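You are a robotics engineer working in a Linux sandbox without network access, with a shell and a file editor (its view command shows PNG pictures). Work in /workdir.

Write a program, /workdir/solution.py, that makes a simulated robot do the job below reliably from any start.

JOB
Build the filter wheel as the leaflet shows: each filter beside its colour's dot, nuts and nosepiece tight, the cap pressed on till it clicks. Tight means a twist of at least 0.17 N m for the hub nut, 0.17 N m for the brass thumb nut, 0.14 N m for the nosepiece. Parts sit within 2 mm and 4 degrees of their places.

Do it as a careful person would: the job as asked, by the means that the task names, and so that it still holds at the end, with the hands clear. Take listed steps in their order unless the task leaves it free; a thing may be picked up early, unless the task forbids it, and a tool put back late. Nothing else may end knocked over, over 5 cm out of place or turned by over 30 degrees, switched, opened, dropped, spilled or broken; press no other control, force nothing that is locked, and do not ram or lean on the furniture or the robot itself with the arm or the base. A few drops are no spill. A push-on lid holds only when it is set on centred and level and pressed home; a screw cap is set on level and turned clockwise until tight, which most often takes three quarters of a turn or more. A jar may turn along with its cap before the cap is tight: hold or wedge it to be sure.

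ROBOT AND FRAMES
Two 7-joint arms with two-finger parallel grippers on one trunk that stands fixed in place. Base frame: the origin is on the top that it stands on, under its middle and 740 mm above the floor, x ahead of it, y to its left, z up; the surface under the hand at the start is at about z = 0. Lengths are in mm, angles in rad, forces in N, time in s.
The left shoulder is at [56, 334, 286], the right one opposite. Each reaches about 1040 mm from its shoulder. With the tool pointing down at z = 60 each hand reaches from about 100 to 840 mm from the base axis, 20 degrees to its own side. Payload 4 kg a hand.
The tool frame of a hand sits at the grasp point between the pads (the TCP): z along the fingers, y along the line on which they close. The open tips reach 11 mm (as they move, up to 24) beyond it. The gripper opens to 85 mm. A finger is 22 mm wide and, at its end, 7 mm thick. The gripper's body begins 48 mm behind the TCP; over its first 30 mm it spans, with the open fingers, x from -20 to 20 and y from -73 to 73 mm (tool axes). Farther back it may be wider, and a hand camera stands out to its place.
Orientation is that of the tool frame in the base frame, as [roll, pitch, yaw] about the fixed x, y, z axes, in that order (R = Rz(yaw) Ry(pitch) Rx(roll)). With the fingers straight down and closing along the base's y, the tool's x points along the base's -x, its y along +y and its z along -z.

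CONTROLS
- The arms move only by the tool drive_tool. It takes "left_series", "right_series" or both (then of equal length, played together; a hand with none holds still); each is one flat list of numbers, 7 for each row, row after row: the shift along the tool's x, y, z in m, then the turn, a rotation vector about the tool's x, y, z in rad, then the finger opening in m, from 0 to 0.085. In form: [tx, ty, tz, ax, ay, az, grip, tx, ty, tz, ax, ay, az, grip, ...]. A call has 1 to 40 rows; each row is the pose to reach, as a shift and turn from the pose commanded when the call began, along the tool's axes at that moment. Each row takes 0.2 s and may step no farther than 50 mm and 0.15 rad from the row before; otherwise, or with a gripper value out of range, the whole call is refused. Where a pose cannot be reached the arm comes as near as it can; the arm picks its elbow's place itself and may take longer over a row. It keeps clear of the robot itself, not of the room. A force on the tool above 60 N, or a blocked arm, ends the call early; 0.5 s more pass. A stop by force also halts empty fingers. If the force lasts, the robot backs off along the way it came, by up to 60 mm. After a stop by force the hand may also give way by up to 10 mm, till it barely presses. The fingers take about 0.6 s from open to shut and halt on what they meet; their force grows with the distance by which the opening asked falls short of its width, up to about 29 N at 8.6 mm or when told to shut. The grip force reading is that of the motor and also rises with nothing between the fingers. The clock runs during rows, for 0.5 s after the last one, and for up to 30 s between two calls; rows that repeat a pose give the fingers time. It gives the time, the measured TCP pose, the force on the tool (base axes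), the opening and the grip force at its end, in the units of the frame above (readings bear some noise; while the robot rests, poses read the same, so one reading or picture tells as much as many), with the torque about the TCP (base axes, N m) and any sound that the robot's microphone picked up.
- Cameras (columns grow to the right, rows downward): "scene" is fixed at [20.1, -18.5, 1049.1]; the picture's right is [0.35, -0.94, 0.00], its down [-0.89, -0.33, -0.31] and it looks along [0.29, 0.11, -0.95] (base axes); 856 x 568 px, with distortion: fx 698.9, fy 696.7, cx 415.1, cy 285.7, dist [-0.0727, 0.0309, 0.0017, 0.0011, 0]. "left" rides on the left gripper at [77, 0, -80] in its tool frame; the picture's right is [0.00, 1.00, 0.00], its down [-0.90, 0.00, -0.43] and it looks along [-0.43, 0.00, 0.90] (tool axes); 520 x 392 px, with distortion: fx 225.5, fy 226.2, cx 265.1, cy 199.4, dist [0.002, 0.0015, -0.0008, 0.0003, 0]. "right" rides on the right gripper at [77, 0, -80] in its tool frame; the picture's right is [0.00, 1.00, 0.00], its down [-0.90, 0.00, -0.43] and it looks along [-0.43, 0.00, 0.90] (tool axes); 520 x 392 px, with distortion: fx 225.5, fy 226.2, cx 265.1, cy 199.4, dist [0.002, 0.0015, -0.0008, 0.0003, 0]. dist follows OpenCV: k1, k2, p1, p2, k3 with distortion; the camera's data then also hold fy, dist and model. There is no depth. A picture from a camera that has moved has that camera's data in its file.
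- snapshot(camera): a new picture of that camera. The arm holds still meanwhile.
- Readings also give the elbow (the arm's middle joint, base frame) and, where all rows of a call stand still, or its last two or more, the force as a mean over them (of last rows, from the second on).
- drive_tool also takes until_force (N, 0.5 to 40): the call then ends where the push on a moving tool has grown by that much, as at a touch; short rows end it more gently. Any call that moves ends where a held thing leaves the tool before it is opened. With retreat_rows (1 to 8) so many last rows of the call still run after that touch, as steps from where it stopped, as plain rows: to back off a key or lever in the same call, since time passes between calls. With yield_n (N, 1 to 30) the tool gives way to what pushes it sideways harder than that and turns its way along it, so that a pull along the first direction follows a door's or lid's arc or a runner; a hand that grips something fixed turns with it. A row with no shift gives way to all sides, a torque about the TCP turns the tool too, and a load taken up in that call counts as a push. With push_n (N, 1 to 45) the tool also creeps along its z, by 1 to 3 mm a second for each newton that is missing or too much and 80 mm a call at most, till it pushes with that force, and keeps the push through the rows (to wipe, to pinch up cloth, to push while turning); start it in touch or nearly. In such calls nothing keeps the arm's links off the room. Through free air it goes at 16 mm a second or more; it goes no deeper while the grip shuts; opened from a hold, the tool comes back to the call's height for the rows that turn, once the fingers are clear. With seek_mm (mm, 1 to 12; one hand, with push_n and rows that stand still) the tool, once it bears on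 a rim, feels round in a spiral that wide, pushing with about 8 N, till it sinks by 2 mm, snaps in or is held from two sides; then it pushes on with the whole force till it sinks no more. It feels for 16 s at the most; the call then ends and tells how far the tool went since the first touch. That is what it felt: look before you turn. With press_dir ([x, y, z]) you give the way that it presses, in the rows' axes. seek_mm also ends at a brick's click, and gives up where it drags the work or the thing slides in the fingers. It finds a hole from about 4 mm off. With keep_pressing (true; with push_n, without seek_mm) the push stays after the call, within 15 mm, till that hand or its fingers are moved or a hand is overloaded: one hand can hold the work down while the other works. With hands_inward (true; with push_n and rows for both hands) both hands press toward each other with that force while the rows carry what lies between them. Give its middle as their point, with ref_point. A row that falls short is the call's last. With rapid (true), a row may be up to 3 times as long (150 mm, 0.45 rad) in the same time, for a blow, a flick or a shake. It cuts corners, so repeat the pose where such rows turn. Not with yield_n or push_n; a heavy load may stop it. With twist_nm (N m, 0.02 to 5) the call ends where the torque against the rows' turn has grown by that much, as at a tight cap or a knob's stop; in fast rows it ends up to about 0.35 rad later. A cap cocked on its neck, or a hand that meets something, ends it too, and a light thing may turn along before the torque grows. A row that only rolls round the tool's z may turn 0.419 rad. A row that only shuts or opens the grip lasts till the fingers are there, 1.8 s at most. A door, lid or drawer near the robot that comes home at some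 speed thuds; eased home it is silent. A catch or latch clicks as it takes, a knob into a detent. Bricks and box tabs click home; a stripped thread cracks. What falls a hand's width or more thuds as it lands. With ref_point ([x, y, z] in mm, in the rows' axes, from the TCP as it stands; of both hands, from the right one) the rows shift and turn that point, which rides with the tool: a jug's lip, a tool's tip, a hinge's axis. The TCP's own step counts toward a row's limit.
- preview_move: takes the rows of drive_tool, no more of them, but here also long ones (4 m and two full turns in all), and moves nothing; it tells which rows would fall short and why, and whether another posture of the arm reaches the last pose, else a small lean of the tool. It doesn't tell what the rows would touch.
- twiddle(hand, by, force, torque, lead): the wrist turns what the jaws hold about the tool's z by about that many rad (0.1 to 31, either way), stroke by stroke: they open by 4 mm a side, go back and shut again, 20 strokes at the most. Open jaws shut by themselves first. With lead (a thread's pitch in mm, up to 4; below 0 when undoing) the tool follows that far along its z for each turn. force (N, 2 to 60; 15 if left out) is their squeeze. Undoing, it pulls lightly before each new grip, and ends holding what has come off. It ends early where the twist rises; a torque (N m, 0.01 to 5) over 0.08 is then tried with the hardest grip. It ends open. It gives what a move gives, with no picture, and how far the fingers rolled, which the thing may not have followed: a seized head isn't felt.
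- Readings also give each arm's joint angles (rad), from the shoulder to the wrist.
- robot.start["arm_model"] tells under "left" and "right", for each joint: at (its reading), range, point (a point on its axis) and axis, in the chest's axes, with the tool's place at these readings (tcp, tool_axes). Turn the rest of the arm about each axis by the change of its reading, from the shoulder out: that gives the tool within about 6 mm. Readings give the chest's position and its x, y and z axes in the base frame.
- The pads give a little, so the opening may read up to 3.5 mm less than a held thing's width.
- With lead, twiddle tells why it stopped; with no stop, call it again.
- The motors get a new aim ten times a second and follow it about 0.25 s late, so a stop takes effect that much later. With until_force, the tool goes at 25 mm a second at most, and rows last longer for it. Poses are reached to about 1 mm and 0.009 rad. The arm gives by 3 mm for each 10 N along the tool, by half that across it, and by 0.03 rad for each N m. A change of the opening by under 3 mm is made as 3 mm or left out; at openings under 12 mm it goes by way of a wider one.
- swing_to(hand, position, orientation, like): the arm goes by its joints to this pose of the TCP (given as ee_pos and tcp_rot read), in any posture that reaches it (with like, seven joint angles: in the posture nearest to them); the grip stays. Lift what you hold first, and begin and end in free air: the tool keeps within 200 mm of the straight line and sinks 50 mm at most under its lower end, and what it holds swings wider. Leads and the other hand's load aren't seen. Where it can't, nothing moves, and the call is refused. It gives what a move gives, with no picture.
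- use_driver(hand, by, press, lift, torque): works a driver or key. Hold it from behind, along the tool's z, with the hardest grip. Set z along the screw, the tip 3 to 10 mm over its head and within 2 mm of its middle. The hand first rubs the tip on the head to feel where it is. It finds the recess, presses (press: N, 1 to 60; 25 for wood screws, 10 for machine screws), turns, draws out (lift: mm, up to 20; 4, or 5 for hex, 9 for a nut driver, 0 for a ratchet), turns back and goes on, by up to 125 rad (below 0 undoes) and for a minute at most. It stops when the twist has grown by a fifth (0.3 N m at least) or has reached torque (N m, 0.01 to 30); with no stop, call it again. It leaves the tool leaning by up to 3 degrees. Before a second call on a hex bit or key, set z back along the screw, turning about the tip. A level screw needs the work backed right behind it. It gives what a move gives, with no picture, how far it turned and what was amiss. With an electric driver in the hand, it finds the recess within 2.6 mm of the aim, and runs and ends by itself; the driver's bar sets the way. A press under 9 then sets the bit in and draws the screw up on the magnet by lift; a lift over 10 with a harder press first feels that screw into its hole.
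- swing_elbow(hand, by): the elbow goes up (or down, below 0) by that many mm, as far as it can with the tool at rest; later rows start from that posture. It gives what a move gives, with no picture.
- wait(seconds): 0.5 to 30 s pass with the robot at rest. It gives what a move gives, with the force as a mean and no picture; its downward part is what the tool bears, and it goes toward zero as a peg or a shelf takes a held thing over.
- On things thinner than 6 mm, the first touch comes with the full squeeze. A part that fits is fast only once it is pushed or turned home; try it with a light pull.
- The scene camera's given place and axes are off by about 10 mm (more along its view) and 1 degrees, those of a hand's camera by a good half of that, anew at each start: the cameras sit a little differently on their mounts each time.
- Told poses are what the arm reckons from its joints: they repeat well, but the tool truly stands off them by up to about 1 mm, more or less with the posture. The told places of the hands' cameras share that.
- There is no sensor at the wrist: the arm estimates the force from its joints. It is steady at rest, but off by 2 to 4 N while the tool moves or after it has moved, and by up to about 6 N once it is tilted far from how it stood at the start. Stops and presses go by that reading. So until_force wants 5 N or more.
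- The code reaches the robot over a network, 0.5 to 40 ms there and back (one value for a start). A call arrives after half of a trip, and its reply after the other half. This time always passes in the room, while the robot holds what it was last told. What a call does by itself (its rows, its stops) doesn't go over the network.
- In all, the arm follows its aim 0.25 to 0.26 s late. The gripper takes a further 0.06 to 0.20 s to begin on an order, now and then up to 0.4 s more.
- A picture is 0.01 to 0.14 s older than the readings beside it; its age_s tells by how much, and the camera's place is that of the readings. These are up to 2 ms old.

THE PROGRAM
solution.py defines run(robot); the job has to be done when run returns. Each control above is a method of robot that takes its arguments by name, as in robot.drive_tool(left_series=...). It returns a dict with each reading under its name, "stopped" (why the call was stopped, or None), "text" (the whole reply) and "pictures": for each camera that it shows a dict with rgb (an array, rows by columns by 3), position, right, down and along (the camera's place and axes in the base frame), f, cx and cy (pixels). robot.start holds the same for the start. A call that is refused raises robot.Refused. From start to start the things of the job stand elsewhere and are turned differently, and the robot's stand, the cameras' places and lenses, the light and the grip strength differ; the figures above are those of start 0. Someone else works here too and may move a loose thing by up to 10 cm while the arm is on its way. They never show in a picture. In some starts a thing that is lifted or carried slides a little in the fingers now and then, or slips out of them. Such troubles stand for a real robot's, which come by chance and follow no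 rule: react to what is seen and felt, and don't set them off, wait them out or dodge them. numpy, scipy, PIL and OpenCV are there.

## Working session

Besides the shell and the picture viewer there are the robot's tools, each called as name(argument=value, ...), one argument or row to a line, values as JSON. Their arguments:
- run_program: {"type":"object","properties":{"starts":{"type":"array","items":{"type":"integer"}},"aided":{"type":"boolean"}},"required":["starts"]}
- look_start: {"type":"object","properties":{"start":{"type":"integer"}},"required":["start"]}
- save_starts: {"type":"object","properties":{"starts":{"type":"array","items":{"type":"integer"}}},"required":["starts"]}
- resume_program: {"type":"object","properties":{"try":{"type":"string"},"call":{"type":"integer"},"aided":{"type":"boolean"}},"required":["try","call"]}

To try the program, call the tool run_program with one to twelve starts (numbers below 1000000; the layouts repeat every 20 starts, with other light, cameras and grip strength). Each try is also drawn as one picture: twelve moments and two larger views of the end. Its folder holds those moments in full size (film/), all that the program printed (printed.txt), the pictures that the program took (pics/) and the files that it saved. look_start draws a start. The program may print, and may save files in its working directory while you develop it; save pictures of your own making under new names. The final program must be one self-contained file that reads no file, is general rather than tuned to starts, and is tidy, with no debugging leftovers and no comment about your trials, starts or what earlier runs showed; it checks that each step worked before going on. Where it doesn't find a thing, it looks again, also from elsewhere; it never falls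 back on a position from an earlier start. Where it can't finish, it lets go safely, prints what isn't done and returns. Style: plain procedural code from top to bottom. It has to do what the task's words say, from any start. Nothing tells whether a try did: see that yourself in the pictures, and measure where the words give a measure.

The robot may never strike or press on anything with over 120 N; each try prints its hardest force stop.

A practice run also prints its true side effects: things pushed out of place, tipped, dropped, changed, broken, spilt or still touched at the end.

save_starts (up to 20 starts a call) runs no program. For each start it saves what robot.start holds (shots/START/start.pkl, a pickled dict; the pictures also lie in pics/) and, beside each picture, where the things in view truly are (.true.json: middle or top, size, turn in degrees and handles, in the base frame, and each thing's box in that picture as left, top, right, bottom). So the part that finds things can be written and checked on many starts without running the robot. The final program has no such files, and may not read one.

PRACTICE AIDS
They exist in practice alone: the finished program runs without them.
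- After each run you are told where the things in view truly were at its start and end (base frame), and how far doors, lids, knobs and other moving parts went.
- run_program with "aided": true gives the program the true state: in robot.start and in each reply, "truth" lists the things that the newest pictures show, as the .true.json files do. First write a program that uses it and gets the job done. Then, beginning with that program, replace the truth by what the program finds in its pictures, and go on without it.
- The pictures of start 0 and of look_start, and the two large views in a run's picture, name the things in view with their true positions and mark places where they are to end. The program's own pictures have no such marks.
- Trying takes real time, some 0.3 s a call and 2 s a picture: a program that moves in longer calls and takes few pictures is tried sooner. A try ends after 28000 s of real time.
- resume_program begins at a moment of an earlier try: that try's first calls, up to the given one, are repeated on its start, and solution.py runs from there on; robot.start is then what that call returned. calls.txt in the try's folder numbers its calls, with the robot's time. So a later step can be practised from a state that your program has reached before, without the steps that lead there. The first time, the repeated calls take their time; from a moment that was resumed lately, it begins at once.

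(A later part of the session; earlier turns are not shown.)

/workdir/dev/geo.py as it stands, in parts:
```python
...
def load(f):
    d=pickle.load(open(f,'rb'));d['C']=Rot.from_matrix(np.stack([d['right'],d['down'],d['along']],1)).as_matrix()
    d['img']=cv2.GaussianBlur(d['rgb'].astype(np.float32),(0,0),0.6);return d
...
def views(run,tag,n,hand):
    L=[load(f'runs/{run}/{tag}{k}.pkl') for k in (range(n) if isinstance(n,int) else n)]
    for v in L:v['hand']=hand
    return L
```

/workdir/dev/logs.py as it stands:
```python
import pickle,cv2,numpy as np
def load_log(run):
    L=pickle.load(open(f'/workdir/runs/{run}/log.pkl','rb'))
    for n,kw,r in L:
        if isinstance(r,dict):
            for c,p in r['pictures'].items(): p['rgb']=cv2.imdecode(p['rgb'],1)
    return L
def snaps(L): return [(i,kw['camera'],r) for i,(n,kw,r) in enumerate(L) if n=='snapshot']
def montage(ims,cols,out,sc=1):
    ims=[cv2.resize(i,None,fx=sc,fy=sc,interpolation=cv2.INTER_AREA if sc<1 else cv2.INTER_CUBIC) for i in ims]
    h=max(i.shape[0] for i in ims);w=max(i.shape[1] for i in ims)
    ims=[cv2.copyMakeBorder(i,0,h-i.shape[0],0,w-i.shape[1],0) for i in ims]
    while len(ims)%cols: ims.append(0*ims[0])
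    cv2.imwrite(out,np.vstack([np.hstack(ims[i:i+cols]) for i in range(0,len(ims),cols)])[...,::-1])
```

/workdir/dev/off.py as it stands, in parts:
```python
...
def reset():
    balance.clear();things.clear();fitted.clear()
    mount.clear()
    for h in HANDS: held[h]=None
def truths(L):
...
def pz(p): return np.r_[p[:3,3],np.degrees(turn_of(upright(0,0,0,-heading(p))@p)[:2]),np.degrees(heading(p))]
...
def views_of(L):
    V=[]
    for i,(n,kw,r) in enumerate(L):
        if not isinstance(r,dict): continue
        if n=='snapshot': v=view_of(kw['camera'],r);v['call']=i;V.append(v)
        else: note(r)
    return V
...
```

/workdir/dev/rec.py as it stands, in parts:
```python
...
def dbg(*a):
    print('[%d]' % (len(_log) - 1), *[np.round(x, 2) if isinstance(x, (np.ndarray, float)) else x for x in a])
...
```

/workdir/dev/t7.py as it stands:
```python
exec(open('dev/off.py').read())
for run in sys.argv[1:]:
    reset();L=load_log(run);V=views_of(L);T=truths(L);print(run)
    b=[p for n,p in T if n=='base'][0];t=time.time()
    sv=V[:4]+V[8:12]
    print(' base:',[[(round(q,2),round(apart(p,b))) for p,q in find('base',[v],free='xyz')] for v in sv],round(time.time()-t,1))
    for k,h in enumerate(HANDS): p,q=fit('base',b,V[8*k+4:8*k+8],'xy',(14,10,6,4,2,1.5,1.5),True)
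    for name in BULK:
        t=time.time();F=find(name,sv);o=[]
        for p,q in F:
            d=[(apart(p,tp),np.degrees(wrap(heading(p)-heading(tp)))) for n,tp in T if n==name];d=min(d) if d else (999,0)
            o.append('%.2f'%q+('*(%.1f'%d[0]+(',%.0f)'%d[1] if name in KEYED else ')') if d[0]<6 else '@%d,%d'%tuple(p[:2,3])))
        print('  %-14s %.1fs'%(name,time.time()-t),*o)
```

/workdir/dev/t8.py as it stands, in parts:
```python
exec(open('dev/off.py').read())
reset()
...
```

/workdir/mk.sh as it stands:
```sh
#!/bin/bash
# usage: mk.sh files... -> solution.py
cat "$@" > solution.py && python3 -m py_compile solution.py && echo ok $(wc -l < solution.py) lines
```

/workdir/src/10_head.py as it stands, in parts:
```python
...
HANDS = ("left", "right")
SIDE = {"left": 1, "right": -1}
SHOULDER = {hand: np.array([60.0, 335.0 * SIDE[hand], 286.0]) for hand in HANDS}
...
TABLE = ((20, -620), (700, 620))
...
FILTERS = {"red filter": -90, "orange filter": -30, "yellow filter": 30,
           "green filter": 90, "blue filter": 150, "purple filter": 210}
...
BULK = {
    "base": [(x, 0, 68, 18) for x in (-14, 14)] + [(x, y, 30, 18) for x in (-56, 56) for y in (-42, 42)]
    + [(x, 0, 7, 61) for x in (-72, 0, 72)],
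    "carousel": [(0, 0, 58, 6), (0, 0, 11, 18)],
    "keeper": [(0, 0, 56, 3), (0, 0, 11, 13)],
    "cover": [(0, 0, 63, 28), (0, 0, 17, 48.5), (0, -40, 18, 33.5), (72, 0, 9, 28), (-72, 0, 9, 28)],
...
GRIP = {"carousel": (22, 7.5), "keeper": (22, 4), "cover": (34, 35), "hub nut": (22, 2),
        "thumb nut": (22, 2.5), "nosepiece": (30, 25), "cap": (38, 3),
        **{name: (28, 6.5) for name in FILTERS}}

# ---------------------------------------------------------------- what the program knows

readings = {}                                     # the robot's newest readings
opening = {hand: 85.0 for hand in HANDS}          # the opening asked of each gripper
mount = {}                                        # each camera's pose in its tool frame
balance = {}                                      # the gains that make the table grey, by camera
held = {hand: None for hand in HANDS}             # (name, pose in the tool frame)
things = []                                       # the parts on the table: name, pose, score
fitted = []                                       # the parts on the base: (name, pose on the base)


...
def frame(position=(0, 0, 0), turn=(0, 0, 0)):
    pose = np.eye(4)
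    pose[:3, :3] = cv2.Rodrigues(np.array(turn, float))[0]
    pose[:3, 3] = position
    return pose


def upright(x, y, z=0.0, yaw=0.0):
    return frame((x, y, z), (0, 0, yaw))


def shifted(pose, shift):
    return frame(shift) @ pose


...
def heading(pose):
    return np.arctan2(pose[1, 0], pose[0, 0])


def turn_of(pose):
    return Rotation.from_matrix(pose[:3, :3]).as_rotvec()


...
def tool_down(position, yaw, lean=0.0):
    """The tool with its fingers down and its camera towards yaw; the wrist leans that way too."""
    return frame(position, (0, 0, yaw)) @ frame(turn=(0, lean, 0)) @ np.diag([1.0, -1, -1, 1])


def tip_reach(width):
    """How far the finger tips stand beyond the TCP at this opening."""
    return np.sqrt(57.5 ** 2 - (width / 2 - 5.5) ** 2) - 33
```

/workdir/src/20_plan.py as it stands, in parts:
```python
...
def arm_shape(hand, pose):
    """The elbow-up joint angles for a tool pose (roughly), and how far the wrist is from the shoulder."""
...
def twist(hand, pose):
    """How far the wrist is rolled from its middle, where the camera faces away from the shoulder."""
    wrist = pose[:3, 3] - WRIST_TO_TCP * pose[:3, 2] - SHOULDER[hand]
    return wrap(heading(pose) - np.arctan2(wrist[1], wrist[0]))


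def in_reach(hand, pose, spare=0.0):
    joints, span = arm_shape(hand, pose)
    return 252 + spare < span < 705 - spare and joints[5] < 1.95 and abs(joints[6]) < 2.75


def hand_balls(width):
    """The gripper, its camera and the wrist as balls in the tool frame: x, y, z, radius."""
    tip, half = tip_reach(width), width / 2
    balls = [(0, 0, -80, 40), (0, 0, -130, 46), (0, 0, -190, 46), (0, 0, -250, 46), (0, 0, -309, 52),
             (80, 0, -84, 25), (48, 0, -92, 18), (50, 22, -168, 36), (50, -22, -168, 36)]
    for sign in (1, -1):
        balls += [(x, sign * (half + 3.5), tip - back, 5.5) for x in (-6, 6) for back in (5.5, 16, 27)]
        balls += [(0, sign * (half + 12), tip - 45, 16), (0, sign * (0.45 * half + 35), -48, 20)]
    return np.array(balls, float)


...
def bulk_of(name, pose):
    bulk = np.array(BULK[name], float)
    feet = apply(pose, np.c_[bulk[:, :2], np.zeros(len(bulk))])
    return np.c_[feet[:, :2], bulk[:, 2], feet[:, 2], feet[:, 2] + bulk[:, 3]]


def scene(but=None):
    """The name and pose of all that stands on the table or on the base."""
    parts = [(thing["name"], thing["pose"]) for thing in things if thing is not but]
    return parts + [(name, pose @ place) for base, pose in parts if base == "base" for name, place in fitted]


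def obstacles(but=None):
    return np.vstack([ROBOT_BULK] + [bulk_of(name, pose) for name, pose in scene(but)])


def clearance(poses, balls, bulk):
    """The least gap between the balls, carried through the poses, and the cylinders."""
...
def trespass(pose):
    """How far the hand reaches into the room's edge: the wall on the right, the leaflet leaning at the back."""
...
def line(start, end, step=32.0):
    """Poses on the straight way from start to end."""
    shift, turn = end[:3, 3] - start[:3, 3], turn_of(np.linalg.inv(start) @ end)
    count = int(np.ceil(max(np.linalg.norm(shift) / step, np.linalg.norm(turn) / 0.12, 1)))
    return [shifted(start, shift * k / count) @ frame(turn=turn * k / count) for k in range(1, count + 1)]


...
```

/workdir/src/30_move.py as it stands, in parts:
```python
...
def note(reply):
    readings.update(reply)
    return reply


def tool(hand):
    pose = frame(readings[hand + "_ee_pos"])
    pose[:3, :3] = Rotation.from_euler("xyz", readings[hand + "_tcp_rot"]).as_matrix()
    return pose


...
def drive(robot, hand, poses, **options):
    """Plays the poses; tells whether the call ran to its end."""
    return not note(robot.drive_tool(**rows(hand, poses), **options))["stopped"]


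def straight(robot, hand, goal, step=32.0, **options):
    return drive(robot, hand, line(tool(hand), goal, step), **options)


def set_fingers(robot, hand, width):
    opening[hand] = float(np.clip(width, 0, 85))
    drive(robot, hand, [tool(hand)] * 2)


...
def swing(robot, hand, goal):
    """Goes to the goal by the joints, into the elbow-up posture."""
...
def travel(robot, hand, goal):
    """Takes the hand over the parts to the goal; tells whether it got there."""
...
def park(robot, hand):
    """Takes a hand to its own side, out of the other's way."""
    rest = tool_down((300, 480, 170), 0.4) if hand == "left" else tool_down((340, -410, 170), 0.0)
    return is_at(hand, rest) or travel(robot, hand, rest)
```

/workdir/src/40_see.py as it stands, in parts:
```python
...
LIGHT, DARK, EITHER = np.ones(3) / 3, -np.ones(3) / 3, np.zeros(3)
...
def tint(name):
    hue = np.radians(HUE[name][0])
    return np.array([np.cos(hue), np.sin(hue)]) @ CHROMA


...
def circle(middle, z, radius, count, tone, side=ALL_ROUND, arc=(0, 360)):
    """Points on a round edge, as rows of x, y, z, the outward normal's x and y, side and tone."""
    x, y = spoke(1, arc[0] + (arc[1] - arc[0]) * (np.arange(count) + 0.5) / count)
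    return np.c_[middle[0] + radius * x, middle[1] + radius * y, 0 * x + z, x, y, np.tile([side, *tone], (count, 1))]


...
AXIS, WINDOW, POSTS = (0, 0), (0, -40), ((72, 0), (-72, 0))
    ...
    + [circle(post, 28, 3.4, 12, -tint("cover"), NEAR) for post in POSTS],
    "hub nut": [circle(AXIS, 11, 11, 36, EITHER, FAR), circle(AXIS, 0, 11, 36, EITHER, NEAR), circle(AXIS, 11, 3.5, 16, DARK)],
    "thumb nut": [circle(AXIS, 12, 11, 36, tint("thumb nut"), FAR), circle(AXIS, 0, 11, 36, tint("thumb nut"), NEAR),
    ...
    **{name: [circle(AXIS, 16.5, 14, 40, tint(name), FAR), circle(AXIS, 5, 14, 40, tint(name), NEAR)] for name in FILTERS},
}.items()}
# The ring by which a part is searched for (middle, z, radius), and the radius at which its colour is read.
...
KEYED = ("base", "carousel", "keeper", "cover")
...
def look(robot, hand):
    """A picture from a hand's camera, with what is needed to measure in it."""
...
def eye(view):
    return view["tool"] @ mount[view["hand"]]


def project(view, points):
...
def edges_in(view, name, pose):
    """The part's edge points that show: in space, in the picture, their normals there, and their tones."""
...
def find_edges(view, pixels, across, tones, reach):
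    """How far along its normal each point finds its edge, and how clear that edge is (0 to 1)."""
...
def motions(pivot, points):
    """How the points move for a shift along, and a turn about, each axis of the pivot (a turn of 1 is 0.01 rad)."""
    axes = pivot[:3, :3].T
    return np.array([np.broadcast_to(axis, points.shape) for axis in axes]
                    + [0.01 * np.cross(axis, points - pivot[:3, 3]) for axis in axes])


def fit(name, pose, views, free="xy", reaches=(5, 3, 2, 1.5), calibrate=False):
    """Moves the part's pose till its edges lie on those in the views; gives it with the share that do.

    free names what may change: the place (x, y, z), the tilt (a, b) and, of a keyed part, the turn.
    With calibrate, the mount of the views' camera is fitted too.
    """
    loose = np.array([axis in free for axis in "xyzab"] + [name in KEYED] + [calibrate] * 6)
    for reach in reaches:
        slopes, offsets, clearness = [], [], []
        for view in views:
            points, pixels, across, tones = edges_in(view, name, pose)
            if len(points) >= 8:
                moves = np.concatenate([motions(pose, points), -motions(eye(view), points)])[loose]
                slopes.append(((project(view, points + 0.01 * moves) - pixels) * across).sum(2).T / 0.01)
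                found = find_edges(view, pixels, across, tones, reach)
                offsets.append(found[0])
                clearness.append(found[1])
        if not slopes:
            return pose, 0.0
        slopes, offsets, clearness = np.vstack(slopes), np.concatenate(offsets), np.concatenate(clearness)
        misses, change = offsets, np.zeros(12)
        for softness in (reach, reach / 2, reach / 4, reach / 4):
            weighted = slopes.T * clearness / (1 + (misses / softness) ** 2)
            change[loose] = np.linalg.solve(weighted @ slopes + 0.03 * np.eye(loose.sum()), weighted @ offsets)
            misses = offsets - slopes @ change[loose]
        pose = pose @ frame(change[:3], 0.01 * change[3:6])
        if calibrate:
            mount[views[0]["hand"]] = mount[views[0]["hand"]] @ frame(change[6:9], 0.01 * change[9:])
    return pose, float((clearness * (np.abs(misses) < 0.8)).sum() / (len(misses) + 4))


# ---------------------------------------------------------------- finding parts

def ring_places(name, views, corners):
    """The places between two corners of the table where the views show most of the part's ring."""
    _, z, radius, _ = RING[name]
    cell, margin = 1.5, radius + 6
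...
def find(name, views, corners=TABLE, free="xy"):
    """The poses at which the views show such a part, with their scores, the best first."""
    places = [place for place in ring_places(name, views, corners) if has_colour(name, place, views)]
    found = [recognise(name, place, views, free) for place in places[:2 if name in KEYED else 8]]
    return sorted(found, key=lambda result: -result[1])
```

```bash
cd /workdir && python3 - <<'E'
s=open('src/40_see.py').read()
old=s[s.index('    "hub nut": [circle(AXIS, 11, 11'):s.index('}.items()}')]
new='''    "hub nut": [circle(AXIS, 10.7, 10.5, 36, EITHER), circle(AXIS, 10.7, 3.5, 18, DARK)],
    "thumb nut": [circle(AXIS, 11.7, 10.5, 36, EITHER), circle(AXIS, 11.7, 3.5, 18, DARK)],
    "nosepiece": [circle(AXIS, 39.2, 15.8, 36, EITHER), circle(AXIS, 39.8, 11.9, 48, DARK)],
    "cap": [circle(AXIS, 13.3, 18.9, 54, tint("cap"))],
    **{name: [circle(AXIS, 15.8, 13.8, 48, tint(name))] for name in FILTERS},
'''
s=s.replace(old,new)
old=s[s.index('def fit('):s.index('# ---------------------------------------------------------------- finding parts')]
new='''def fit(name, pose, views, free="xy", reaches=(5, 3, 2, 1.5), calibrate=False):
    """Moves the part's pose till its edges lie on those in the views; gives it with the share that do.

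    free names what may change: the place (x, y, z), the tilt (a, b) and, of a keyed part, the turn.
    With calibrate, the mount of the views' camera is fitted too. Bright faces look a little larger
    than they are; that swell is one more unknown, so that it is not taken for nearness.
    """
    loose = np.array([axis in free for axis in "xyzab"] + [name in KEYED] + [calibrate] * 6)
    damping = np.diag([0.03] * loose.sum() + [6.0])
    for reach in reaches:
        slopes, offsets, clearness = [], [], []
        for view in views:
            points, pixels, across, tones = edges_in(view, name, pose)
            if len(points) >= 8:
                moves = np.concatenate([motions(pose, points), -motions(eye(view), points)])[loose]
                shifts = ((project(view, points + 0.01 * moves) - pixels) * across).sum(2).T / 0.01
                slopes.append(np.c_[shifts, np.where(tones.sum(1) < -0.5, -1, 1)])
                found = find_edges(view, pixels, across, tones, reach)
                offsets.append(found[0])
                clearness.append(found[1])
        if not slopes:
            return pose, 0.0
        slopes, offsets, clearness = np.vstack(slopes), np.concatenate(offsets), np.concatenate(clearness)
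        misses, change = offsets, np.zeros(12)
        for softness in (reach, reach / 2, reach / 4, reach / 4):
            weighted = slopes.T * clearness / (1 + (misses / softness) ** 2)
            solution = np.linalg.solve(weighted @ slopes + damping, weighted @ offsets)
            solution[-1] = np.clip(solution[-1], -0.6, 0.6)
            misses, change[loose] = offsets - slopes @ solution, solution[:-1]
        pose = pose @ frame(change[:3], 0.01 * change[3:6])
        if calibrate:
            mount[views[0]["hand"]] = mount[views[0]["hand"]] @ frame(change[6:9], 0.01 * change[9:])
    return pose, float((clearness * (np.abs(misses) < 0.9)).sum() / (len(misses) + 4))


'''
s=s.replace(old,new)
open('src/40_see.py','w').write(s)
E
python3 dev/t7.py 008_start25 008_start31 008_start22 008_start34 2>&1 | sed 's/np.float64//g' | cut -c1-110
```

```text
008_start25
 base: [[(0.3, 327)], [(0.13, 388)], [(0.32, 396)], [(0.93, 4)], [], [(0.69, 9)], [(0.87, 4)], []] 3.7
  base           4.5s 0.88*(0.5,0) 0.18@124,277
  carousel       2.1s 0.93*(0.2,-0) 0.09@211,-281
  keeper         2.1s 0.98*(0.4,-0) 0.14@441,49
  cover          3.7s 0.71*(1.0,0) 0.13@616,-244
  hub nut        1.7s 0.97*(0.5) 0.45@454,89 0.45@483,64 0.45@417,76 0.45@476,24 0.45@452,51 0.42@439,11 0.42@
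  thumb nut      1.6s 0.96*(0.9) 0.94*(0.9) 0.44@623,-11 0.42@286,107 0.32@59,519 0.29@626,-48 0.19@584,-270 0
  nosepiece      1.6s 0.85*(0.7) 0.55@452,-148 0.25@191,-85 0.24@443,56 0.24@582,-129 0.17@466,65 0.10@615,-10
  cap            1.6s 0.90*(1.4) 0.27@295,106 0.25@389,-355 0.23@633,-53 0.21@63,527 0.20@437,-330
  red filter     1.6s 0.96*(0.6) 0.29@572,-98 0.28@579,-269 0.23@628,-166 0.09@465,-149 0.02@572,-28
  orange filter  1.6s 0.83*(0.4) 0.11@613,-8
  yellow filter  1.6s 0.88*(0.5) 0.37@626,-51 0.36@444,-327 0.35@380,-355 0.35@59,519 0.32@547,-390
  green filter   1.6s 0.85*(0.7)
  blue filter    1.5s 0.95*(0.3)
  purple filter  1.5s 0.91*(0.1)
008_start31
 base: [[(0.45, 187)], [(0.92, 6), (0.29, 229)], [(0.96, 6), (0.24, 231)], [(0.97, 5)], [], [], [], [(0.84, 7)
  base           3.8s 0.90*(0.4,-0) 0.21@281,331
  carousel       1.9s 0.98*(0.6,-1) 0.07@308,-78
  keeper         1.8s 0.89*(0.7,0) 0.35@484,526
  cover          3.6s 0.81*(0.5,0) 0.08@605,-16
  hub nut        1.5s 0.72*(1.0) 0.64@446,540 0.62@451,500 0.58@487,485 0.53@519,509 0.27@581,151 0.26@342,-55
  thumb nut      1.6s 0.89*(0.1) 0.87*(1.1) 0.46@256,330 0.31@632,168 0.19@589,-50 0.16@442,-158 0.16@458,-156
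  nosepiece      1.5s 0.92*(0.7) 0.38@493,489 0.30@469,468 0.26@438,513 0.23@23,-10 0.18@630,0 0.18@241,151 0.
  cap            1.5s 0.81*(0.7) 0.40@639,168 0.24@431,-326 0.23@627,163 0.21@258,322 0.20@296,-250
  red filter     1.6s 0.95*(0.8) 0.24@575,115 0.18@652,49 0.10@521,46 0.10@625,53 0.00@579,-79
  orange filter  1.7s 0.92*(0.4) 0.43@584,-55
  yellow filter  1.7s 0.91*(0.5) 0.33@631,171 0.26@291,-248 0.26@420,-328 0.23@443,-157
  green filter   1.7s 0.91*(0.8)
  blue filter    1.7s 0.96*(0.3) 0.34@233,154
  purple filter  1.7s 0.88*(1.5)
008_start22
 base: [[(0.51, 242)], [(0.28, 312)], [(0.97, 4), (0.21, 300)], [(0.85, 4)], [], [], [(0.87, 4)], [(0.98, 5)]]
  base           4.5s 0.91*(0.4,-0) 0.20@247,297
  carousel       2.2s 0.98*(0.7,-1) 0.08@208,-178
  keeper         2.1s 0.96*(0.9,0) 0.16@430,208
  cover          4.1s 0.83*(0.6,-0) 0.42@404,-182
  hub nut        1.8s 0.91*(0.5) 0.62@462,223 0.44@395,226 0.41@391,188 0.38@458,182 0.38@423,165 0.35@171,-18
  thumb nut      1.7s 0.97*(0.9) 0.95*(0.7) 0.42@182,226 0.32@161,0 0.31@536,-150 0.23@627,-23 0.15@510,-347
  nosepiece      1.8s 0.91*(0.3) 0.59@448,216 0.42@364,-179 0.26@23,0 0.22@636,172 0.21@384,184 0.17@446,179 0
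  cap            1.7s 0.91*(1.4) 0.28@238,-467 0.24@185,221
  red filter     1.6s 0.87*(0.5) 0.27@534,-155 0.13@597,-188 0.04@365,-200
  orange filter  1.5s 0.92*(0.7)
  yellow filter  1.5s 0.92*(0.2) 0.43@234,-463 0.32@184,-289 0.31@504,-349 0.22@626,-18
  green filter   1.5s 0.93*(0.6)
  blue filter    1.5s 0.89*(0.3)
  purple filter  1.5s 0.98*(0.6)
008_start34
 base: [[(0.25, 363)], [(0.16, 427)], [(0.23, 428)], [(0.75, 11)], [], [(0.64, 3)], [(0.97, 4)], [(0.97, 3)]] 
  base           3.9s 0.59*(0.9,1) 0.15@401,295
  carousel       1.9s 0.96*(0.4,-0) 0.11@415,-473
  keeper         1.8s 0.98*(2.1,0) 0.15@445,156
  cover          3.2s 0.58*(0.9,0) 0.11@650,-27
  hub nut        1.3s 0.59*(1.3) 0.45@447,157 0.41@420,186 0.39@459,188 0.37@402,150 0.35@480,156 0.34@463,121
  thumb nut      1.2s 0.96*(2.2) 0.72*(0.5) 0.37@621,108 0.32@616,143 0.29@400,411 0.26@584,-141
  nosepiece      1.3s 0.91*(0.8) 0.52@420,-214 0.22@229,-406 0.21@439,149 0.17@613,133 0.16@550,-11 0.15@464,1
  cap            1.2s 0.70*(1.6) 0.32@210,-411 0.28@399,404 0.07@630,109
  red filter     1.2s 0.91*(0.7) 0.32@625,59 0.24@570,29 0.24@626,-40 0.06@475,-225 0.03@428,-221 0.01@570,98
  orange filter  1.2s 0.82*(0.9) 0.36@583,-143 0.13@616,100
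  yellow filter  1.2s 0.95*(0.3) 0.53@216,-413 0.32@464,-362 0.27@312,-287 0.27@478,-367
  green filter   1.2s 0.95*(0.4)
  blue filter    1.2s 0.94*(0.5)
  purple filter  1.3s 0.79*(0.4)
```

```bash
cd /workdir && cat > dev/t9.py <<'E'
exec(open('dev/off.py').read())
for run in sys.argv[1:]:
    reset();L=load_log(run);V=views_of(L);T=truths(L);print(run)
    b=[p for n,p in T if n=='base'][0]
    for k,h in enumerate(HANDS): p,q=fit('base',b,V[8*k+4:8*k+8],'xy',(14,10,6,4,2,1.5,1.5),True);print(h,pz(p)-pz(b),q,V[8*k]['lens']['f'],V[8*k]['lens']['cx'],V[8*k]['lens']['dist'])
    for name,tp in T:
        if name in ('base','cover','carousel','keeper'):
            for i,v in enumerate(V):
                if len(edges_in(v,name,tp)[0])>100:
                    p,q=fit(name,tp,[v],'xyz');print('  ',name,i,v['hand'],(pz(p)-pz(tp))[[0,1,2,5]],round(q,2))
E
python3 dev/t9.py 008_start34
```

```text
008_start34
left [0.38 0.51 0.   0.   0.   0.24] 0.934407205975477 225.5 265.1 [ 0.  0. -0.  0.  0.]
right [1.19 0.36 0.   0.   0.   0.87] 0.9564349934203654 225.5 265.1 [ 0.  0. -0.  0.  0.]
   base 3 left [0.52 0.55 0.28 0.23] 0.75
   base 4 left [0.34 0.53 0.04 0.21] 0.97
   base 5 left [ 0.38  0.51 -0.11  0.31] 0.96
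   base 6 left [0.67 0.24 1.14 0.31] 0.83
   base 7 left [ 0.37  0.49 -0.04  0.19] 0.92
   base 9 right [-0.65 -0.83  0.62  0.74] 0.64
   base 10 right [ 1.22 -0.12  0.56  0.74] 0.97
   base 11 right [ 2.74 -1.7  -0.12  0.96] 0.97
   base 12 right [1.19 0.32 0.05 0.84] 0.95
   base 13 right [ 1.19  0.32 -0.21  0.91] 0.97
   base 14 right [1.27 0.57 0.66 0.94] 0.97
   base 15 right [ 1.13  0.37 -0.06  0.83] 0.85
   carousel 1 left [ 0.01  0.24 -1.06 -0.3 ] 0.96
   carousel 2 left [ 0.5   0.53 -0.89 -0.39] 0.95
   carousel 3 left [ 0.78  0.32 -0.7  -0.37] 0.97
   carousel 6 left [ 0.96  1.12 -1.22 -0.27] 0.97
   carousel 11 right [ 0.07  0.89 -0.25  0.42] 0.98
   keeper 8 right [ 1.84  0.22 -0.26  0.14] 0.98
   keeper 9 right [ 3.09 -0.08  0.62  0.1 ] 0.98
   cover 9 right [0.4  0.38 0.32 0.36] 0.84
   cover 10 right [ 2.54  0.14 -0.35  0.52] 0.88
   cover 14 right [ 2.88  1.1  -0.61  0.44] 0.91
```

```bash
cd /workdir && python3 - <<'E'
s=open('src/10_head.py').read()
s=s.replace("    + [(x, 0, 7, 61) for x in (-72, 0, 72)],","    + [(x, 0, radius, top) for x in (-72, 0, 72) for radius, top in ((6, 51), (3.5, 61))],")
s=s.replace('''        **{name: (28, 6.5) for name in FILTERS}}
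''','''        **{name: (28, 6.5) for name in FILTERS}}
# The leaflet's steps: the part, the part that it goes onto, its place there (x, y, z, turn),
# and how far above that place the two first meet.
STEPS = [("carousel", "base", (0, 0, 20, 0), 31)]
STEPS += [(name, "carousel", (40 * np.cos(turn), 40 * np.sin(turn), 1, turn), 5) for name, turn in
          [(colour + " filter", np.radians(FILTERS[colour + " filter"]))
           for colour in ("red", "orange", "yellow", "purple", "blue", "green")]]
STEPS += [("keeper", "base", (0, 0, 38, 0), 13), ("hub nut", "base", (0, 0, 51, 0), 10),
          ("cover", "base", (0, 0, 18, 0), 15), ("thumb nut", "base", (72, 0, 46, 0), 12),
          ("thumb nut", "base", (-72, 0, 46, 0), 12), ("nosepiece", "cover", (0, -40, 27.5, 0), 6),
          ("cap", "nosepiece", (0, 0, 28.5, 0), 12)]
''')
open('src/10_head.py','w').write(s)
s=open('src/20_plan.py').read()
s=s.replace("(0, sign * (half + 12), tip - 45, 16)","(0, sign * (half + 13), tip - 50, 14)")
s+='''

# ---------------------------------------------------------------- choosing a hand and a grasp

def grasp_pose(name, pose, yaw, lean=0.0):
    """The tool's pose with its finger tips beside the part."""
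    width, height = GRIP[name]
    aside = np.clip(20 * lean, -6, 6)
    tips = pose[:3, 3] + (0, 0, height + (11 - abs(aside)) * abs(np.sin(lean)))
    return tool_down(tips, yaw, lean) @ frame((-aside, 0, -tip_reach(width)))


def grasp_cost(hand, name, goal, width, bulk):
    """How awkward it is to bring the fingers, opened to this width, down to the goal."""
    way = [shifted(goal, (0, 0, rise)) for rise in (0, 15, 35, 60)]
    if not (in_reach(hand, way[0]) and in_reach(hand, way[-1])):
        return np.inf
    gap = clearance(way, hand_balls(width), bulk)
    if gap < 1.5:
        return np.inf
    span = arm_shape(hand, goal)[1]
    return (0.5 * twist(hand, goal) ** 2 + 8 / gap + trespass(goal) / 15 + max(span - 600, 0) / 50
            + max(-SIDE[hand] * goal[1, 3] - 120, 0) / 100)


def best_grasp(hand, thing, goal, on_base, leans):
    """The cheapest way for a hand to take a thing to the goal: cost, yaw and lean at the thing, yaw at the goal."""
    name, start = thing["name"], thing["pose"]
    width, bulk = GRIP[name][0], obstacles(but=thing)
    turns = np.radians(np.arange(0, 360, 15))
    best = (np.inf, 0, 0, 0)
    for lean in np.radians(leans):
        takes = [grasp_cost(hand, name, grasp_pose(name, start, heading(start) + turn, lean), width + 20, bulk)
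                 for turn in turns]
        if min(takes) + 6 * abs(lean) >= best[0]:
            continue
        gives = [grasp_cost(hand, name, grasp_pose(name, goal, heading(goal) + turn, lean), width + 7, bulk)
                 for turn in turns]
        costs = np.add.outer(takes, gives) + 6 * abs(lean)
        if name in KEYED and on_base:
            costs[~np.eye(len(turns), dtype=bool)] = np.inf
        take, give = np.unravel_index(costs.argmin(), costs.shape)
        best = min(best, (costs[take, give], heading(start) + turns[take], lean, heading(goal) + turns[give]))
    return best
'''
open('src/20_plan.py','w').write(s)
E
cat > src/50_know.py <<'E'


# ---------------------------------------------------------------- keeping track of the parts

def known(name):
    return [thing for thing in things if thing["name"] == name]


def missing():
    """The names of the parts that are neither on the base, nor in a hand, nor known on the table."""
    names = [name for name, _ in scene()] + [load[0] for load in held.values() if load]
    return [name for name in BULK if names.count(name) < (2 if name == "thumb nut" else 1)]


def overlaps(name, pose):
    own, others = bulk_of(name, pose), obstacles()
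    gaps = np.linalg.norm(own[:, None, :2] - others[:, :2], axis=2) - own[:, None, 2] - others[:, 2]
    return gaps[:, others[:, 3] < 10].min() < -8


def discover(views, corners=TABLE):
    """Searches the views for the missing parts, the large ones first."""
    for name in sorted(missing(), key=lambda name: -BULK[name][0][2]):
        for pose, score in find(name, views, corners):
            if score > 0.55 and name in missing() and not overlaps(name, pose):
                things.append({"name": name, "pose": pose})
                dbg("found", name, pz(pose), score)


def scan(robot, hand, x):
    """Pictures along a line across the hand's side of the table."""
    poses = [tool_down((x, SIDE[hand] * y, 200), -SIDE[hand] * np.pi / 2) for y in (380, 240, 100, -40)]
    return [look(robot, hand) for pose in poses if in_reach(hand, pose) and travel(robot, hand, pose)]


def calibrate(robot, hand):
    """Finds the base and learns from it how the hand's camera sits on its mount; gives the pictures taken."""
    views = []
    for x in (330, 450, 240):
        views += scan(robot, hand, x)
        found = [result for view in views for result in find("base", [view], free="xyz") if result[1] > 0.6]
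        if found:
            break
    else:
        return None
    pose = max(found, key=lambda result: result[1])[0]
    base = upright(*pose[:2, 3], 0, heading(pose))
    out = base[:2, 3] - SHOULDER[hand][:2]
    close = []
    for roll, back, z in ((-1.5, 10, 105), (0, 50, 105), (0, 0, 190), (1.5, 10, 105)):
        goal = tool_down((*base[:2, 3], z), np.arctan2(out[1], out[0]) + SIDE[hand] * roll) @ frame((-back, 0, 0))
        if travel(robot, hand, goal if in_reach(hand, goal) else shifted(goal, (*(60 * out / np.linalg.norm(out)), 0))):
            close.append(look(robot, hand))
    base, share = fit("base", base, close, "xy", (14, 10, 6, 4, 2, 1.5), calibrate=True)
    base, _ = fit("base", base, close + views, "xy", (4, 3, 2, 2), calibrate=True)
    dbg("calibrated", hand, pz(base), share, _, mount[hand][:3, 3])
    if share < 0.6 or len(close) < 3:
        return None
    things[:] = [thing for thing in things if thing["name"] != "base"] + [{"name": "base", "pose": base}]
    return views


def pose_of(name):
    return next(pose for other, pose in scene() if other == name)
E
cat > dev/x1.py <<'E'


def align(robot, hand, goal):
    for _ in range(5):
        error = goal[:3, 3] - (tool(hand) @ held[hand][1])[:3, 3]
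        dbg('  align', error, pz(np.linalg.inv(goal) @ tool(hand) @ held[hand][1])[3:])
        if np.linalg.norm(error[:2]) < 0.25:
            break
        drive(robot, hand, [shifted(tool(hand), error)] * 2)


def pick(robot, hand, thing, yaw, lean):
    name = thing["name"]
    width = GRIP[name][0]
    opening[hand] = width + 20
    top = max(b[3] for b in BULK[name])
    goal = grasp_pose(name, thing["pose"], yaw, lean)
    travel(robot, hand, shifted(goal, (0, 0, 75)))
    views = [look(robot, hand)]
    pose, share = fit(name, thing["pose"], views, "xy", (8, 5, 3, 1.5))
    dbg(' look1', pz(pose), share)
    goal = grasp_pose(name, pose, yaw, lean)
    drive(robot, hand, line(tool(hand), shifted(goal, (0, 0, top - GRIP[name][1] + 5)), 20) + [shifted(goal, (0, 0, top - GRIP[name][1] + 5))])
    views.append(look(robot, hand))
    pose, share = fit(name, pose, views, "xyz", (4, 2, 1.5))
    dbg(' look2', pz(pose), share)
    goal = grasp_pose(name, pose, yaw, lean)
    drive(robot, hand, line(tool(hand), goal, 5) + [goal], until_force=10)
    dbg(' at', pz(np.linalg.inv(goal) @ tool(hand)), readings[hand + '_wrist_force'])
    things.remove(thing)
    set_fingers(robot, hand, 0)
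    view = look(robot, hand)
    pose2, share = fit(name, pose, [view], "xy", (4, 2, 1.5))
    dbg(' shut', readings[hand + '_opening'], readings[hand + '_gripper_force'], pz(pose2), share, readings[hand + '_wrist_force'])
    held[hand] = name, np.linalg.inv(tool(hand)) @ pose2
    straight(robot, hand, shifted(tool(hand), (0, 0, 25)), 12)
    in_hand(look(robot, hand))


def in_hand(view):
    name, grasp = view["held"]
    pose, share = fit(name, view["tool"] @ grasp, [view], "xy", (4, 2, 1.5))
    dbg(' in hand', pz(np.linalg.inv(view["tool"] @ grasp) @ pose), share, view['width'])


def put(robot, hand, step, give):
    name, onto, place, entry = step
    grasp = held[hand][1]
    ref = pose_of(onto)
    def target(ref):
        t = ref @ upright(*place)
        if name not in KEYED:
            t = upright(*t[:3, 3], give + heading(tool(hand) @ grasp) - heading(tool(hand)))
        return t
    goal = target(ref) @ np.linalg.inv(grasp)
    high = max(entry + 35, 75 - target(ref)[2, 3])
    first = shifted(goal, (0, 0, high)) @ frame((-60, 0, 0))
    if not in_reach(hand, first):
        first = shifted(goal, (0, 0, high + 30))
    travel(robot, hand, first)
    views = [look(robot, hand)]
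    in_hand(views[0])
    ref, share = fit(onto, ref, views, "xy", (8, 5, 3, 1.5))
    dbg(' ref1', pz(ref), share)
    goal = target(ref) @ np.linalg.inv(grasp)
    clear = 14 if name in ('carousel', 'keeper') else 13 if name in FILTERS else 5
    way = line(tool(hand), shifted(goal, (0, 0, high))) + line(shifted(goal, (0, 0, high)), shifted(goal, (0, 0, entry + clear)), 15)
    drive(robot, hand, way + way[-1:])
    views.append(look(robot, hand))
    in_hand(views[1])
    dbg(' ref2 alone', pz(fit(onto, ref, views[1:], "xy", (4, 2, 1.5))[0]))
    ref, share = fit(onto, ref, views, "xyz", (4, 2, 1.5))
    dbg(' ref2', pz(ref), share)
    seat = target(ref)
    goal = seat @ np.linalg.inv(grasp)
    way = line(tool(hand), shifted(goal, (0, 0, entry + 2)), 5)
    drive(robot, hand, way + way[-1:], until_force=10)
    align(robot, hand, shifted(seat, (0, 0, entry + 2)))
    look(robot, hand)
    drive(robot, hand, line(tool(hand), shifted(tool(hand), (0, 0, -entry - 7)), 1.5), until_force=8)
    dbg(' down', pz(np.linalg.inv(seat) @ tool(hand) @ grasp), readings[hand + '_wrist_force'])
    in_hand(look(robot, hand))
    return seat


def release(robot, hand, step, seat):
    name = step[0]
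    set_fingers(robot, hand, GRIP[name][0] + 7)
    held[hand] = None
    way = line(tool(hand), shifted(tool(hand), (0, 0, 35)), 12)
    drive(robot, hand, way + way[-1:])
    views = [look(robot, hand)]
    opening[hand] = 60
    way = line(tool(hand), shifted(tool(hand), (0, 0, 30)) @ frame((-60, 0, 0)))
    drive(robot, hand, way + way[-1:])
    views.append(look(robot, hand))
    pose, share = fit(name, seat, views, "xyz", (6, 4, 2, 1.5))
    base, q = fit("base", pose_of("base"), views, "xyz", (4, 2, 1.5))
    dbg(' placed', pz(np.linalg.inv(base) @ pose), share, 'base', pz(base), q)
    fitted.append((name, np.linalg.inv(base) @ pose))


def begin(robot):
    for hand in HANDS:
        swing(robot, hand, tool_down((330, 380 * SIDE[hand], 200), 0))
    views = []
    for hand in HANDS:
        views += calibrate(robot, hand)
        park(robot, hand)
    discover(views)
    dbg('missing', missing())


def prepare(robot, step):
    name, onto, place, entry = step
    goal = pose_of(onto) @ upright(*place)
    options = [(best_grasp(hand, thing, goal, True, (0,)), hand, i) for hand in HANDS for i, thing in enumerate(known(name))]
    (cost, yaw, lean, give), hand, i = min(options)
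    dbg('=====', name, hand, cost, yaw, give)
    park(robot, HANDS[1 - HANDS.index(hand)])
    pick(robot, hand, known(name)[i], yaw, lean)
    return hand, put(robot, hand, step, give)


def run(robot):
    note(robot.start)
    begin(robot)
    for step in STEPS[:8]:
        keep()
        hand, seat = prepare(robot, step)
        release(robot, hand, step, seat)
    keep()
E
cat >> dev/rec.py <<'E'
def pz(p): return np.r_[p[:3,3],np.degrees(turn_of(upright(0,0,0,-heading(p))@p)[:2]),np.degrees(heading(p))]
_states={}
def keep():
    _states[len(_log)-1]=_pk.dumps(dict(readings={k:v for k,v in readings.items() if k!='pictures'},opening=opening,mount=mount,balance=balance,held=held,things=things,fitted=fitted))
    _pk.dump(_states,open('states.pkl','wb')); dbg('state kept')
def restore(b):
    import base64
    for k,v in _pk.loads(base64.b64decode(b)).items():
        g=globals()[k]
        if isinstance(g,dict): g.update(v)
        else: g[:]=v
E
sed -i 's/        things.remove(thing)/XX/; s/^    things.remove(thing)/    things[:] = [other for other in things if other is not thing]/' dev/x1.py
./mk.sh src/[1-5]*.py dev/x1.py dev/rec.py; python3 - <<'E'
import json,glob,numpy as np
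for s in range(20):
    T={}
    for f in glob.glob(f'/workdir/shots/{s}/pics/*.true.json'):
        d=json.load(open(f)); d=d if isinstance(d,list) else d.get('things',d.get('truth'))
        for t in d: T[(t['name'],tuple(t['centre']))]=t
    o=[]
    for (n,c),t in T.items():
        if 'leaflet' in n: continue
        dd=[np.hypot(c[0]-60,c[1]-y) for y in (335,-335)]
        if n=='drive base': o.insert(0,f'base{c[:2]}')
        elif not any(250<d<690 for d in dd) or min(dd)<250: o.append(f'{n.split()[-2:]}{c[:2]}')
    print(s,len(T),*o)
E
```

```text
ok 926 lines
0 16 base(413.0, 75.0) ['red', 'filter'](105.0, 217.0) ['green', 'filter'](216.0, 222.0) ['blue', 'filter'](233.0, 335.0) ['purple', 'filter'](301.0, 276.0) ['keeper', 'plate'](228.0, -321.0) ['hub', 'nut'](169.0, -148.0)
1 15 base(402.0, -40.0) ['yellow', 'filter'](293.0, 257.0) ['blue', 'filter'](145.0, 115.0) ['keeper', 'plate'](190.0, -223.0) ['thumb', 'nut'](290.0, -360.0)
2 16 base(410.0, 36.0) ['red', 'filter'](120.0, 139.0) ['yellow', 'filter'](182.0, 225.0) ['green', 'filter'](218.0, 142.0) ['blue', 'filter'](264.0, 261.0) ['keeper', 'plate'](205.0, -180.0) ['thumb', 'nut'](178.0, -290.0) ['thumb', 'nut'](228.0, -469.0)
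3 16 base(358.0, 30.0) ['red', 'filter'](93.0, 225.0) ['blue', 'filter'](254.0, 329.0) ['purple', 'filter'](192.0, 146.0) ['thumb', 'nut'](222.0, -349.0) ['nosepiece'](286.0, 384.0)
4 16 base(274.0, -99.0) ['blue', 'filter'](91.0, 224.0) ['keeper', 'plate'](186.0, -345.0) ['hub', 'nut'](230.0, -247.0)
5 16 base(217.0, -100.0) ['blue', 'filter'](141.0, 242.0) ['keeper', 'plate'](209.0, -283.0)
6 15 base(258.0, -47.0) ['green', 'filter'](224.0, 204.0) ['blue', 'filter'](236.0, 345.0) ['hub', 'nut'](133.0, -271.0)
7 16 base(414.0, -10.0) ['blue', 'filter'](194.0, 277.0) ['purple', 'filter'](174.0, 160.0) ['keeper', 'plate'](83.0, -148.0)
8 16 base(370.0, 55.0) ['red', 'filter'](97.0, 244.0) ['orange', 'filter'](183.0, 145.0) ['yellow', 'filter'](251.0, 357.0) ['green', 'filter'](181.0, 196.0) ['blue', 'filter'](143.0, 321.0) ['purple', 'filter'](240.0, 271.0) ['thumb', 'nut'](195.0, -200.0) ['thumb', 'nut'](225.0, -307.0)
9 16 base(270.0, -42.0) ['red', 'filter'](52.0, 170.0) ['yellow', 'filter'](179.0, 177.0) ['blue', 'filter'](228.0, 295.0) ['keeper', 'plate'](104.0, -157.0) ['hub', 'nut'](206.0, -189.0) ['thumb', 'nut'](219.0, -253.0) ['thumb', 'nut'](263.0, -251.0) ['nosepiece'](248.0, 367.0)
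10 16 base(273.0, -24.0) ['red', 'filter'](131.0, 177.0) ['blue', 'filter'](92.0, 224.0) ['keeper', 'plate'](246.0, -229.0) ['hub', 'nut'](268.0, -385.0) ['thumb', 'nut'](192.0, -382.0)
11 16 base(223.0, 115.0) ['yellow', 'filter'](258.0, 327.0) ['green', 'filter'](261.0, 264.0) ['hub', 'nut'](126.0, -172.0) ['thumb', 'nut'](287.0, -252.0)
12 16 base(252.0, 10.0) ['red', 'filter'](117.0, 133.0) ['green', 'filter'](245.0, 180.0) ['keeper', 'plate'](217.0, -201.0) ['hub', 'nut'](268.0, -348.0) ['thumb', 'nut'](279.0, -409.0)
13 15 base(337.0, 84.0) ['red', 'filter'](160.0, 238.0) ['orange', 'filter'](210.0, 167.0) ['yellow', 'filter'](229.0, 425.0) ['blue', 'filter'](165.0, 323.0) ['purple', 'filter'](274.0, 317.0)
14 15 base(272.0, -86.0) ['green', 'filter'](185.0, 200.0) ['hub', 'nut'](272.0, -240.0)
15 16 base(398.0, 25.0) ['red', 'filter'](138.0, 241.0) ['yellow', 'filter'](283.0, 363.0) ['blue', 'filter'](283.0, 421.0) ['purple', 'filter'](207.0, 253.0) ['hub', 'nut'](66.0, -242.0) ['thumb', 'nut'](220.0, -163.0) ['thumb', 'nut'](295.0, -408.0)
16 16 base(245.0, 9.0) ['red', 'filter'](242.0, 218.0) ['blue', 'filter'](242.0, 271.0) ['hub', 'nut'](162.0, -249.0) ['thumb', 'nut'](286.0, -367.0)
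17 16 base(378.0, -53.0) ['red', 'filter'](197.0, 188.0) ['green', 'filter'](192.0, 129.0) ['blue', 'filter'](273.0, 343.0) ['hub', 'nut'](252.0, -386.0)
18 15 base(336.0, -9.0) ['red', 'filter'](270.0, 282.0) ['blue', 'filter'](176.0, 321.0) ['keeper', 'plate'](196.0, -190.0)
19 16 base(307.0, 57.0) ['red', 'filter'](153.0, 214.0) ['green', 'filter'](231.0, 208.0) ['keeper', 'plate'](201.0, -143.0) ['hub', 'nut'](237.0, -333.0)
```

run_program(
  starts=[34],
  aided=true,
)

```text
start 34: the program ran to its end; ended at 347 s after 265 calls; force stops 0; side effects: none; picture: runs/009_start34/film.png
truly, at the start (base frame, mm): drive base middle [272.0, -86.0, 31.0], turned 47.0 degrees; filter carousel middle [444.0, 155.0, 9.0], turned -86.0 degrees; red filter middle [309.0, 116.0, 8.0], turned 167.0 degrees; orange filter middle [260.0, 110.0, 8.0], turned -14.0 degrees; yellow filter middle [402.0, 407.0, 8.0], turned 4.0 degrees; green filter middle [185.0, 200.0, 8.0], turned -39.0 degrees; blue filter middle [361.0, 296.0, 8.0], turned 47.0 degrees; purple filter middle [247.0, 166.0, 8.0], turned 104.0 degrees; black keeper plate middle [414.0, -477.0, 7.0], turned 177.0 degrees; red wheel cover middle [462.0, -220.0, 24.0], turned -93.0 degrees; hub nut middle [272.0, -239.0, 6.0], turned -117.0 degrees; brass thumb nut middle [313.0, -291.0, 6.0], turned 75.0 degrees; brass thumb nut middle [215.0, -417.0, 6.0], turned -154.0 degrees; nosepiece middle [567.0, 337.0, 20.0], turned 136.0 degrees; yellow dust cap middle [475.0, -370.0, 7.0], turned -99.0 degrees; filter wheel leaflet middle [654.0, 15.0, 133.0], turned -89.0 degrees
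truly, at the end (base frame, mm): drive base middle [272.0, -86.0, 31.0], turned 47.0 degrees; filter carousel middle [272.0, -85.0, 29.0], turned 48.0 degrees; red filter middle [301.0, -112.0, 30.0], turned 130.0 degrees; orange filter middle [310.0, -73.0, 29.0], turned -26.0 degrees; yellow filter middle [281.0, -47.0, 29.0], turned -71.0 degrees; green filter middle [243.0, -58.0, 30.0], turned -67.0 degrees; blue filter middle [235.0, -98.0, 29.0], turned -13.0 degrees; purple filter middle [264.0, -125.0, 30.0], turned 14.0 degrees; black keeper plate middle [273.0, -86.0, 45.0], turned 47.0 degrees; red wheel cover middle [462.0, -220.0, 24.0], turned -93.0 degrees; hub nut middle [272.0, -239.0, 6.0], turned -117.0 degrees; brass thumb nut middle [313.0, -291.0, 6.0], turned 75.0 degrees; brass thumb nut middle [215.0, -417.0, 6.0], turned -154.0 degrees; nosepiece middle [567.0, 337.0, 20.0], turned 136.0 degrees; yellow dust cap middle [475.0, -370.0, 7.0], turned -99.0 degrees; filter wheel leaflet middle [654.0, 15.0, 133.0], turned -89.0 degrees
220]  shut 28.0 29.8 [186.25 199.86  -0.71   0.     0.     0.  ] 0.23 [-0.3, -1.4, 2.2]
[222]  in hand [-0.07 -0.04  0.    0.   -0.   -0.  ] 0.26 28.0
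[224]  in hand [-0.17  0.06 -0.   -0.   -0.   -0.  ] 0.35 28.0
[224]  ref1 [273.37 -85.64  19.92   0.     0.    48.93] 0.95
[226]  in hand [-0.1  -0.08  0.    0.   -0.   -0.  ] 0.37 28.0
[226]  ref2 alone [273.6  -85.86  19.92   0.     0.    49.07]
[226]  ref2 [273.41 -85.63  20.29   0.     0.    48.91] 0.95
[227]   align [-0.51 -0.34  0.31] [ 0.11 -0.03 -0.24]
[228]   align [0.39 0.06 0.21] [ 0.11 -0.03 -0.24]
[229]   align [0.39 0.16 0.31] [ 0.11 -0.03 -0.24]
[230]   align [-0.71 -0.24 -0.79] [ 0.11 -0.03 -0.24]
[231]   align [0.59 0.06 0.61] [ 0.11 -0.03 -0.24]
   #234 drive_tool t=316.2 stopped in row 8 (right hand): the force on the tool changed by as much as was asked; the commanded pose now lies on the row's line, as far along as the tool got
[234]  down [ 0.01  1.07 -0.91  0.11 -0.03 -0.24] [-0.1, 0.7, 2.1]
[235]  in hand [-0.1   0.04  0.    0.    0.    0.  ] 0.32 28.0
[240]  placed [ -0.11  39.71  21.     0.     0.   -75.19] 0.91 base [273.18 -85.82   0.14   0.     0.    47.12] 0.96
[240] state kept
[240] ===== keeper right 6.27 7.79 5.54
[242]  look1 [ 414.18 -478.26    0.      0.      0.    176.45] 0.97
[244]  look2 [ 414.09 -478.42   -0.19    0.      0.    176.45] 0.95
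[245]  at [ 0.22 -0.    0.14  0.09 -0.11 -0.01] [0.1, 0.2, 1.0]
[247]  shut 22.0 29.7 [ 413.77 -478.28   -0.19    0.      0.    176.4 ] 0.86 [-0.2, 0.9, 0.2]
[249]  in hand [-0.01  0.06 -0.    0.   -0.   -0.06] 0.8 22.0
[252]  in hand [ 0.04  0.06  0.    0.    0.   -0.01] 0.74 22.0
[252]  ref1 [273.48 -85.55   0.     0.     0.    47.21] 0.91
[254]  in hand [ 0.01  0.04  0.    0.    0.   -0.01] 0.58 22.0
[254]  ref2 alone [272.75 -85.1    0.     0.     0.    47.24]
[254]  ref2 [272.8  -85.02  -0.04   0.     0.    47.22] 0.94
[255]   align [ 0.28 -0.89 -0.05] [-0.06 -0.29 -0.02]
[256]   align [-0.32  0.01  0.25] [-0.06 -0.29 -0.02]
[257]   align [-0.22  0.11  0.35] [-0.06 -0.29 -0.02]
   #259 drive_tool t=343.4 stopped in row 10 (right hand): the force on the tool changed by as much as was asked; the commanded pose now lies on the row's line, as far along as the tool got
[259]  down [ 0.05 -0.8   3.75 -0.06 -0.29 -0.02] [0.6, 0.1, -1.3]
[260]  in hand [ 0.01 -0.57  0.   -0.    0.    1.74] 0.18 22.0
[265]  placed [ 0.07 -0.07 37.6   0.    0.   -0.5 ] 0.29 base [273.41 -85.49   0.86   0.     0.    47.27] 0.86
[265] state kept
cpu 41.7
```

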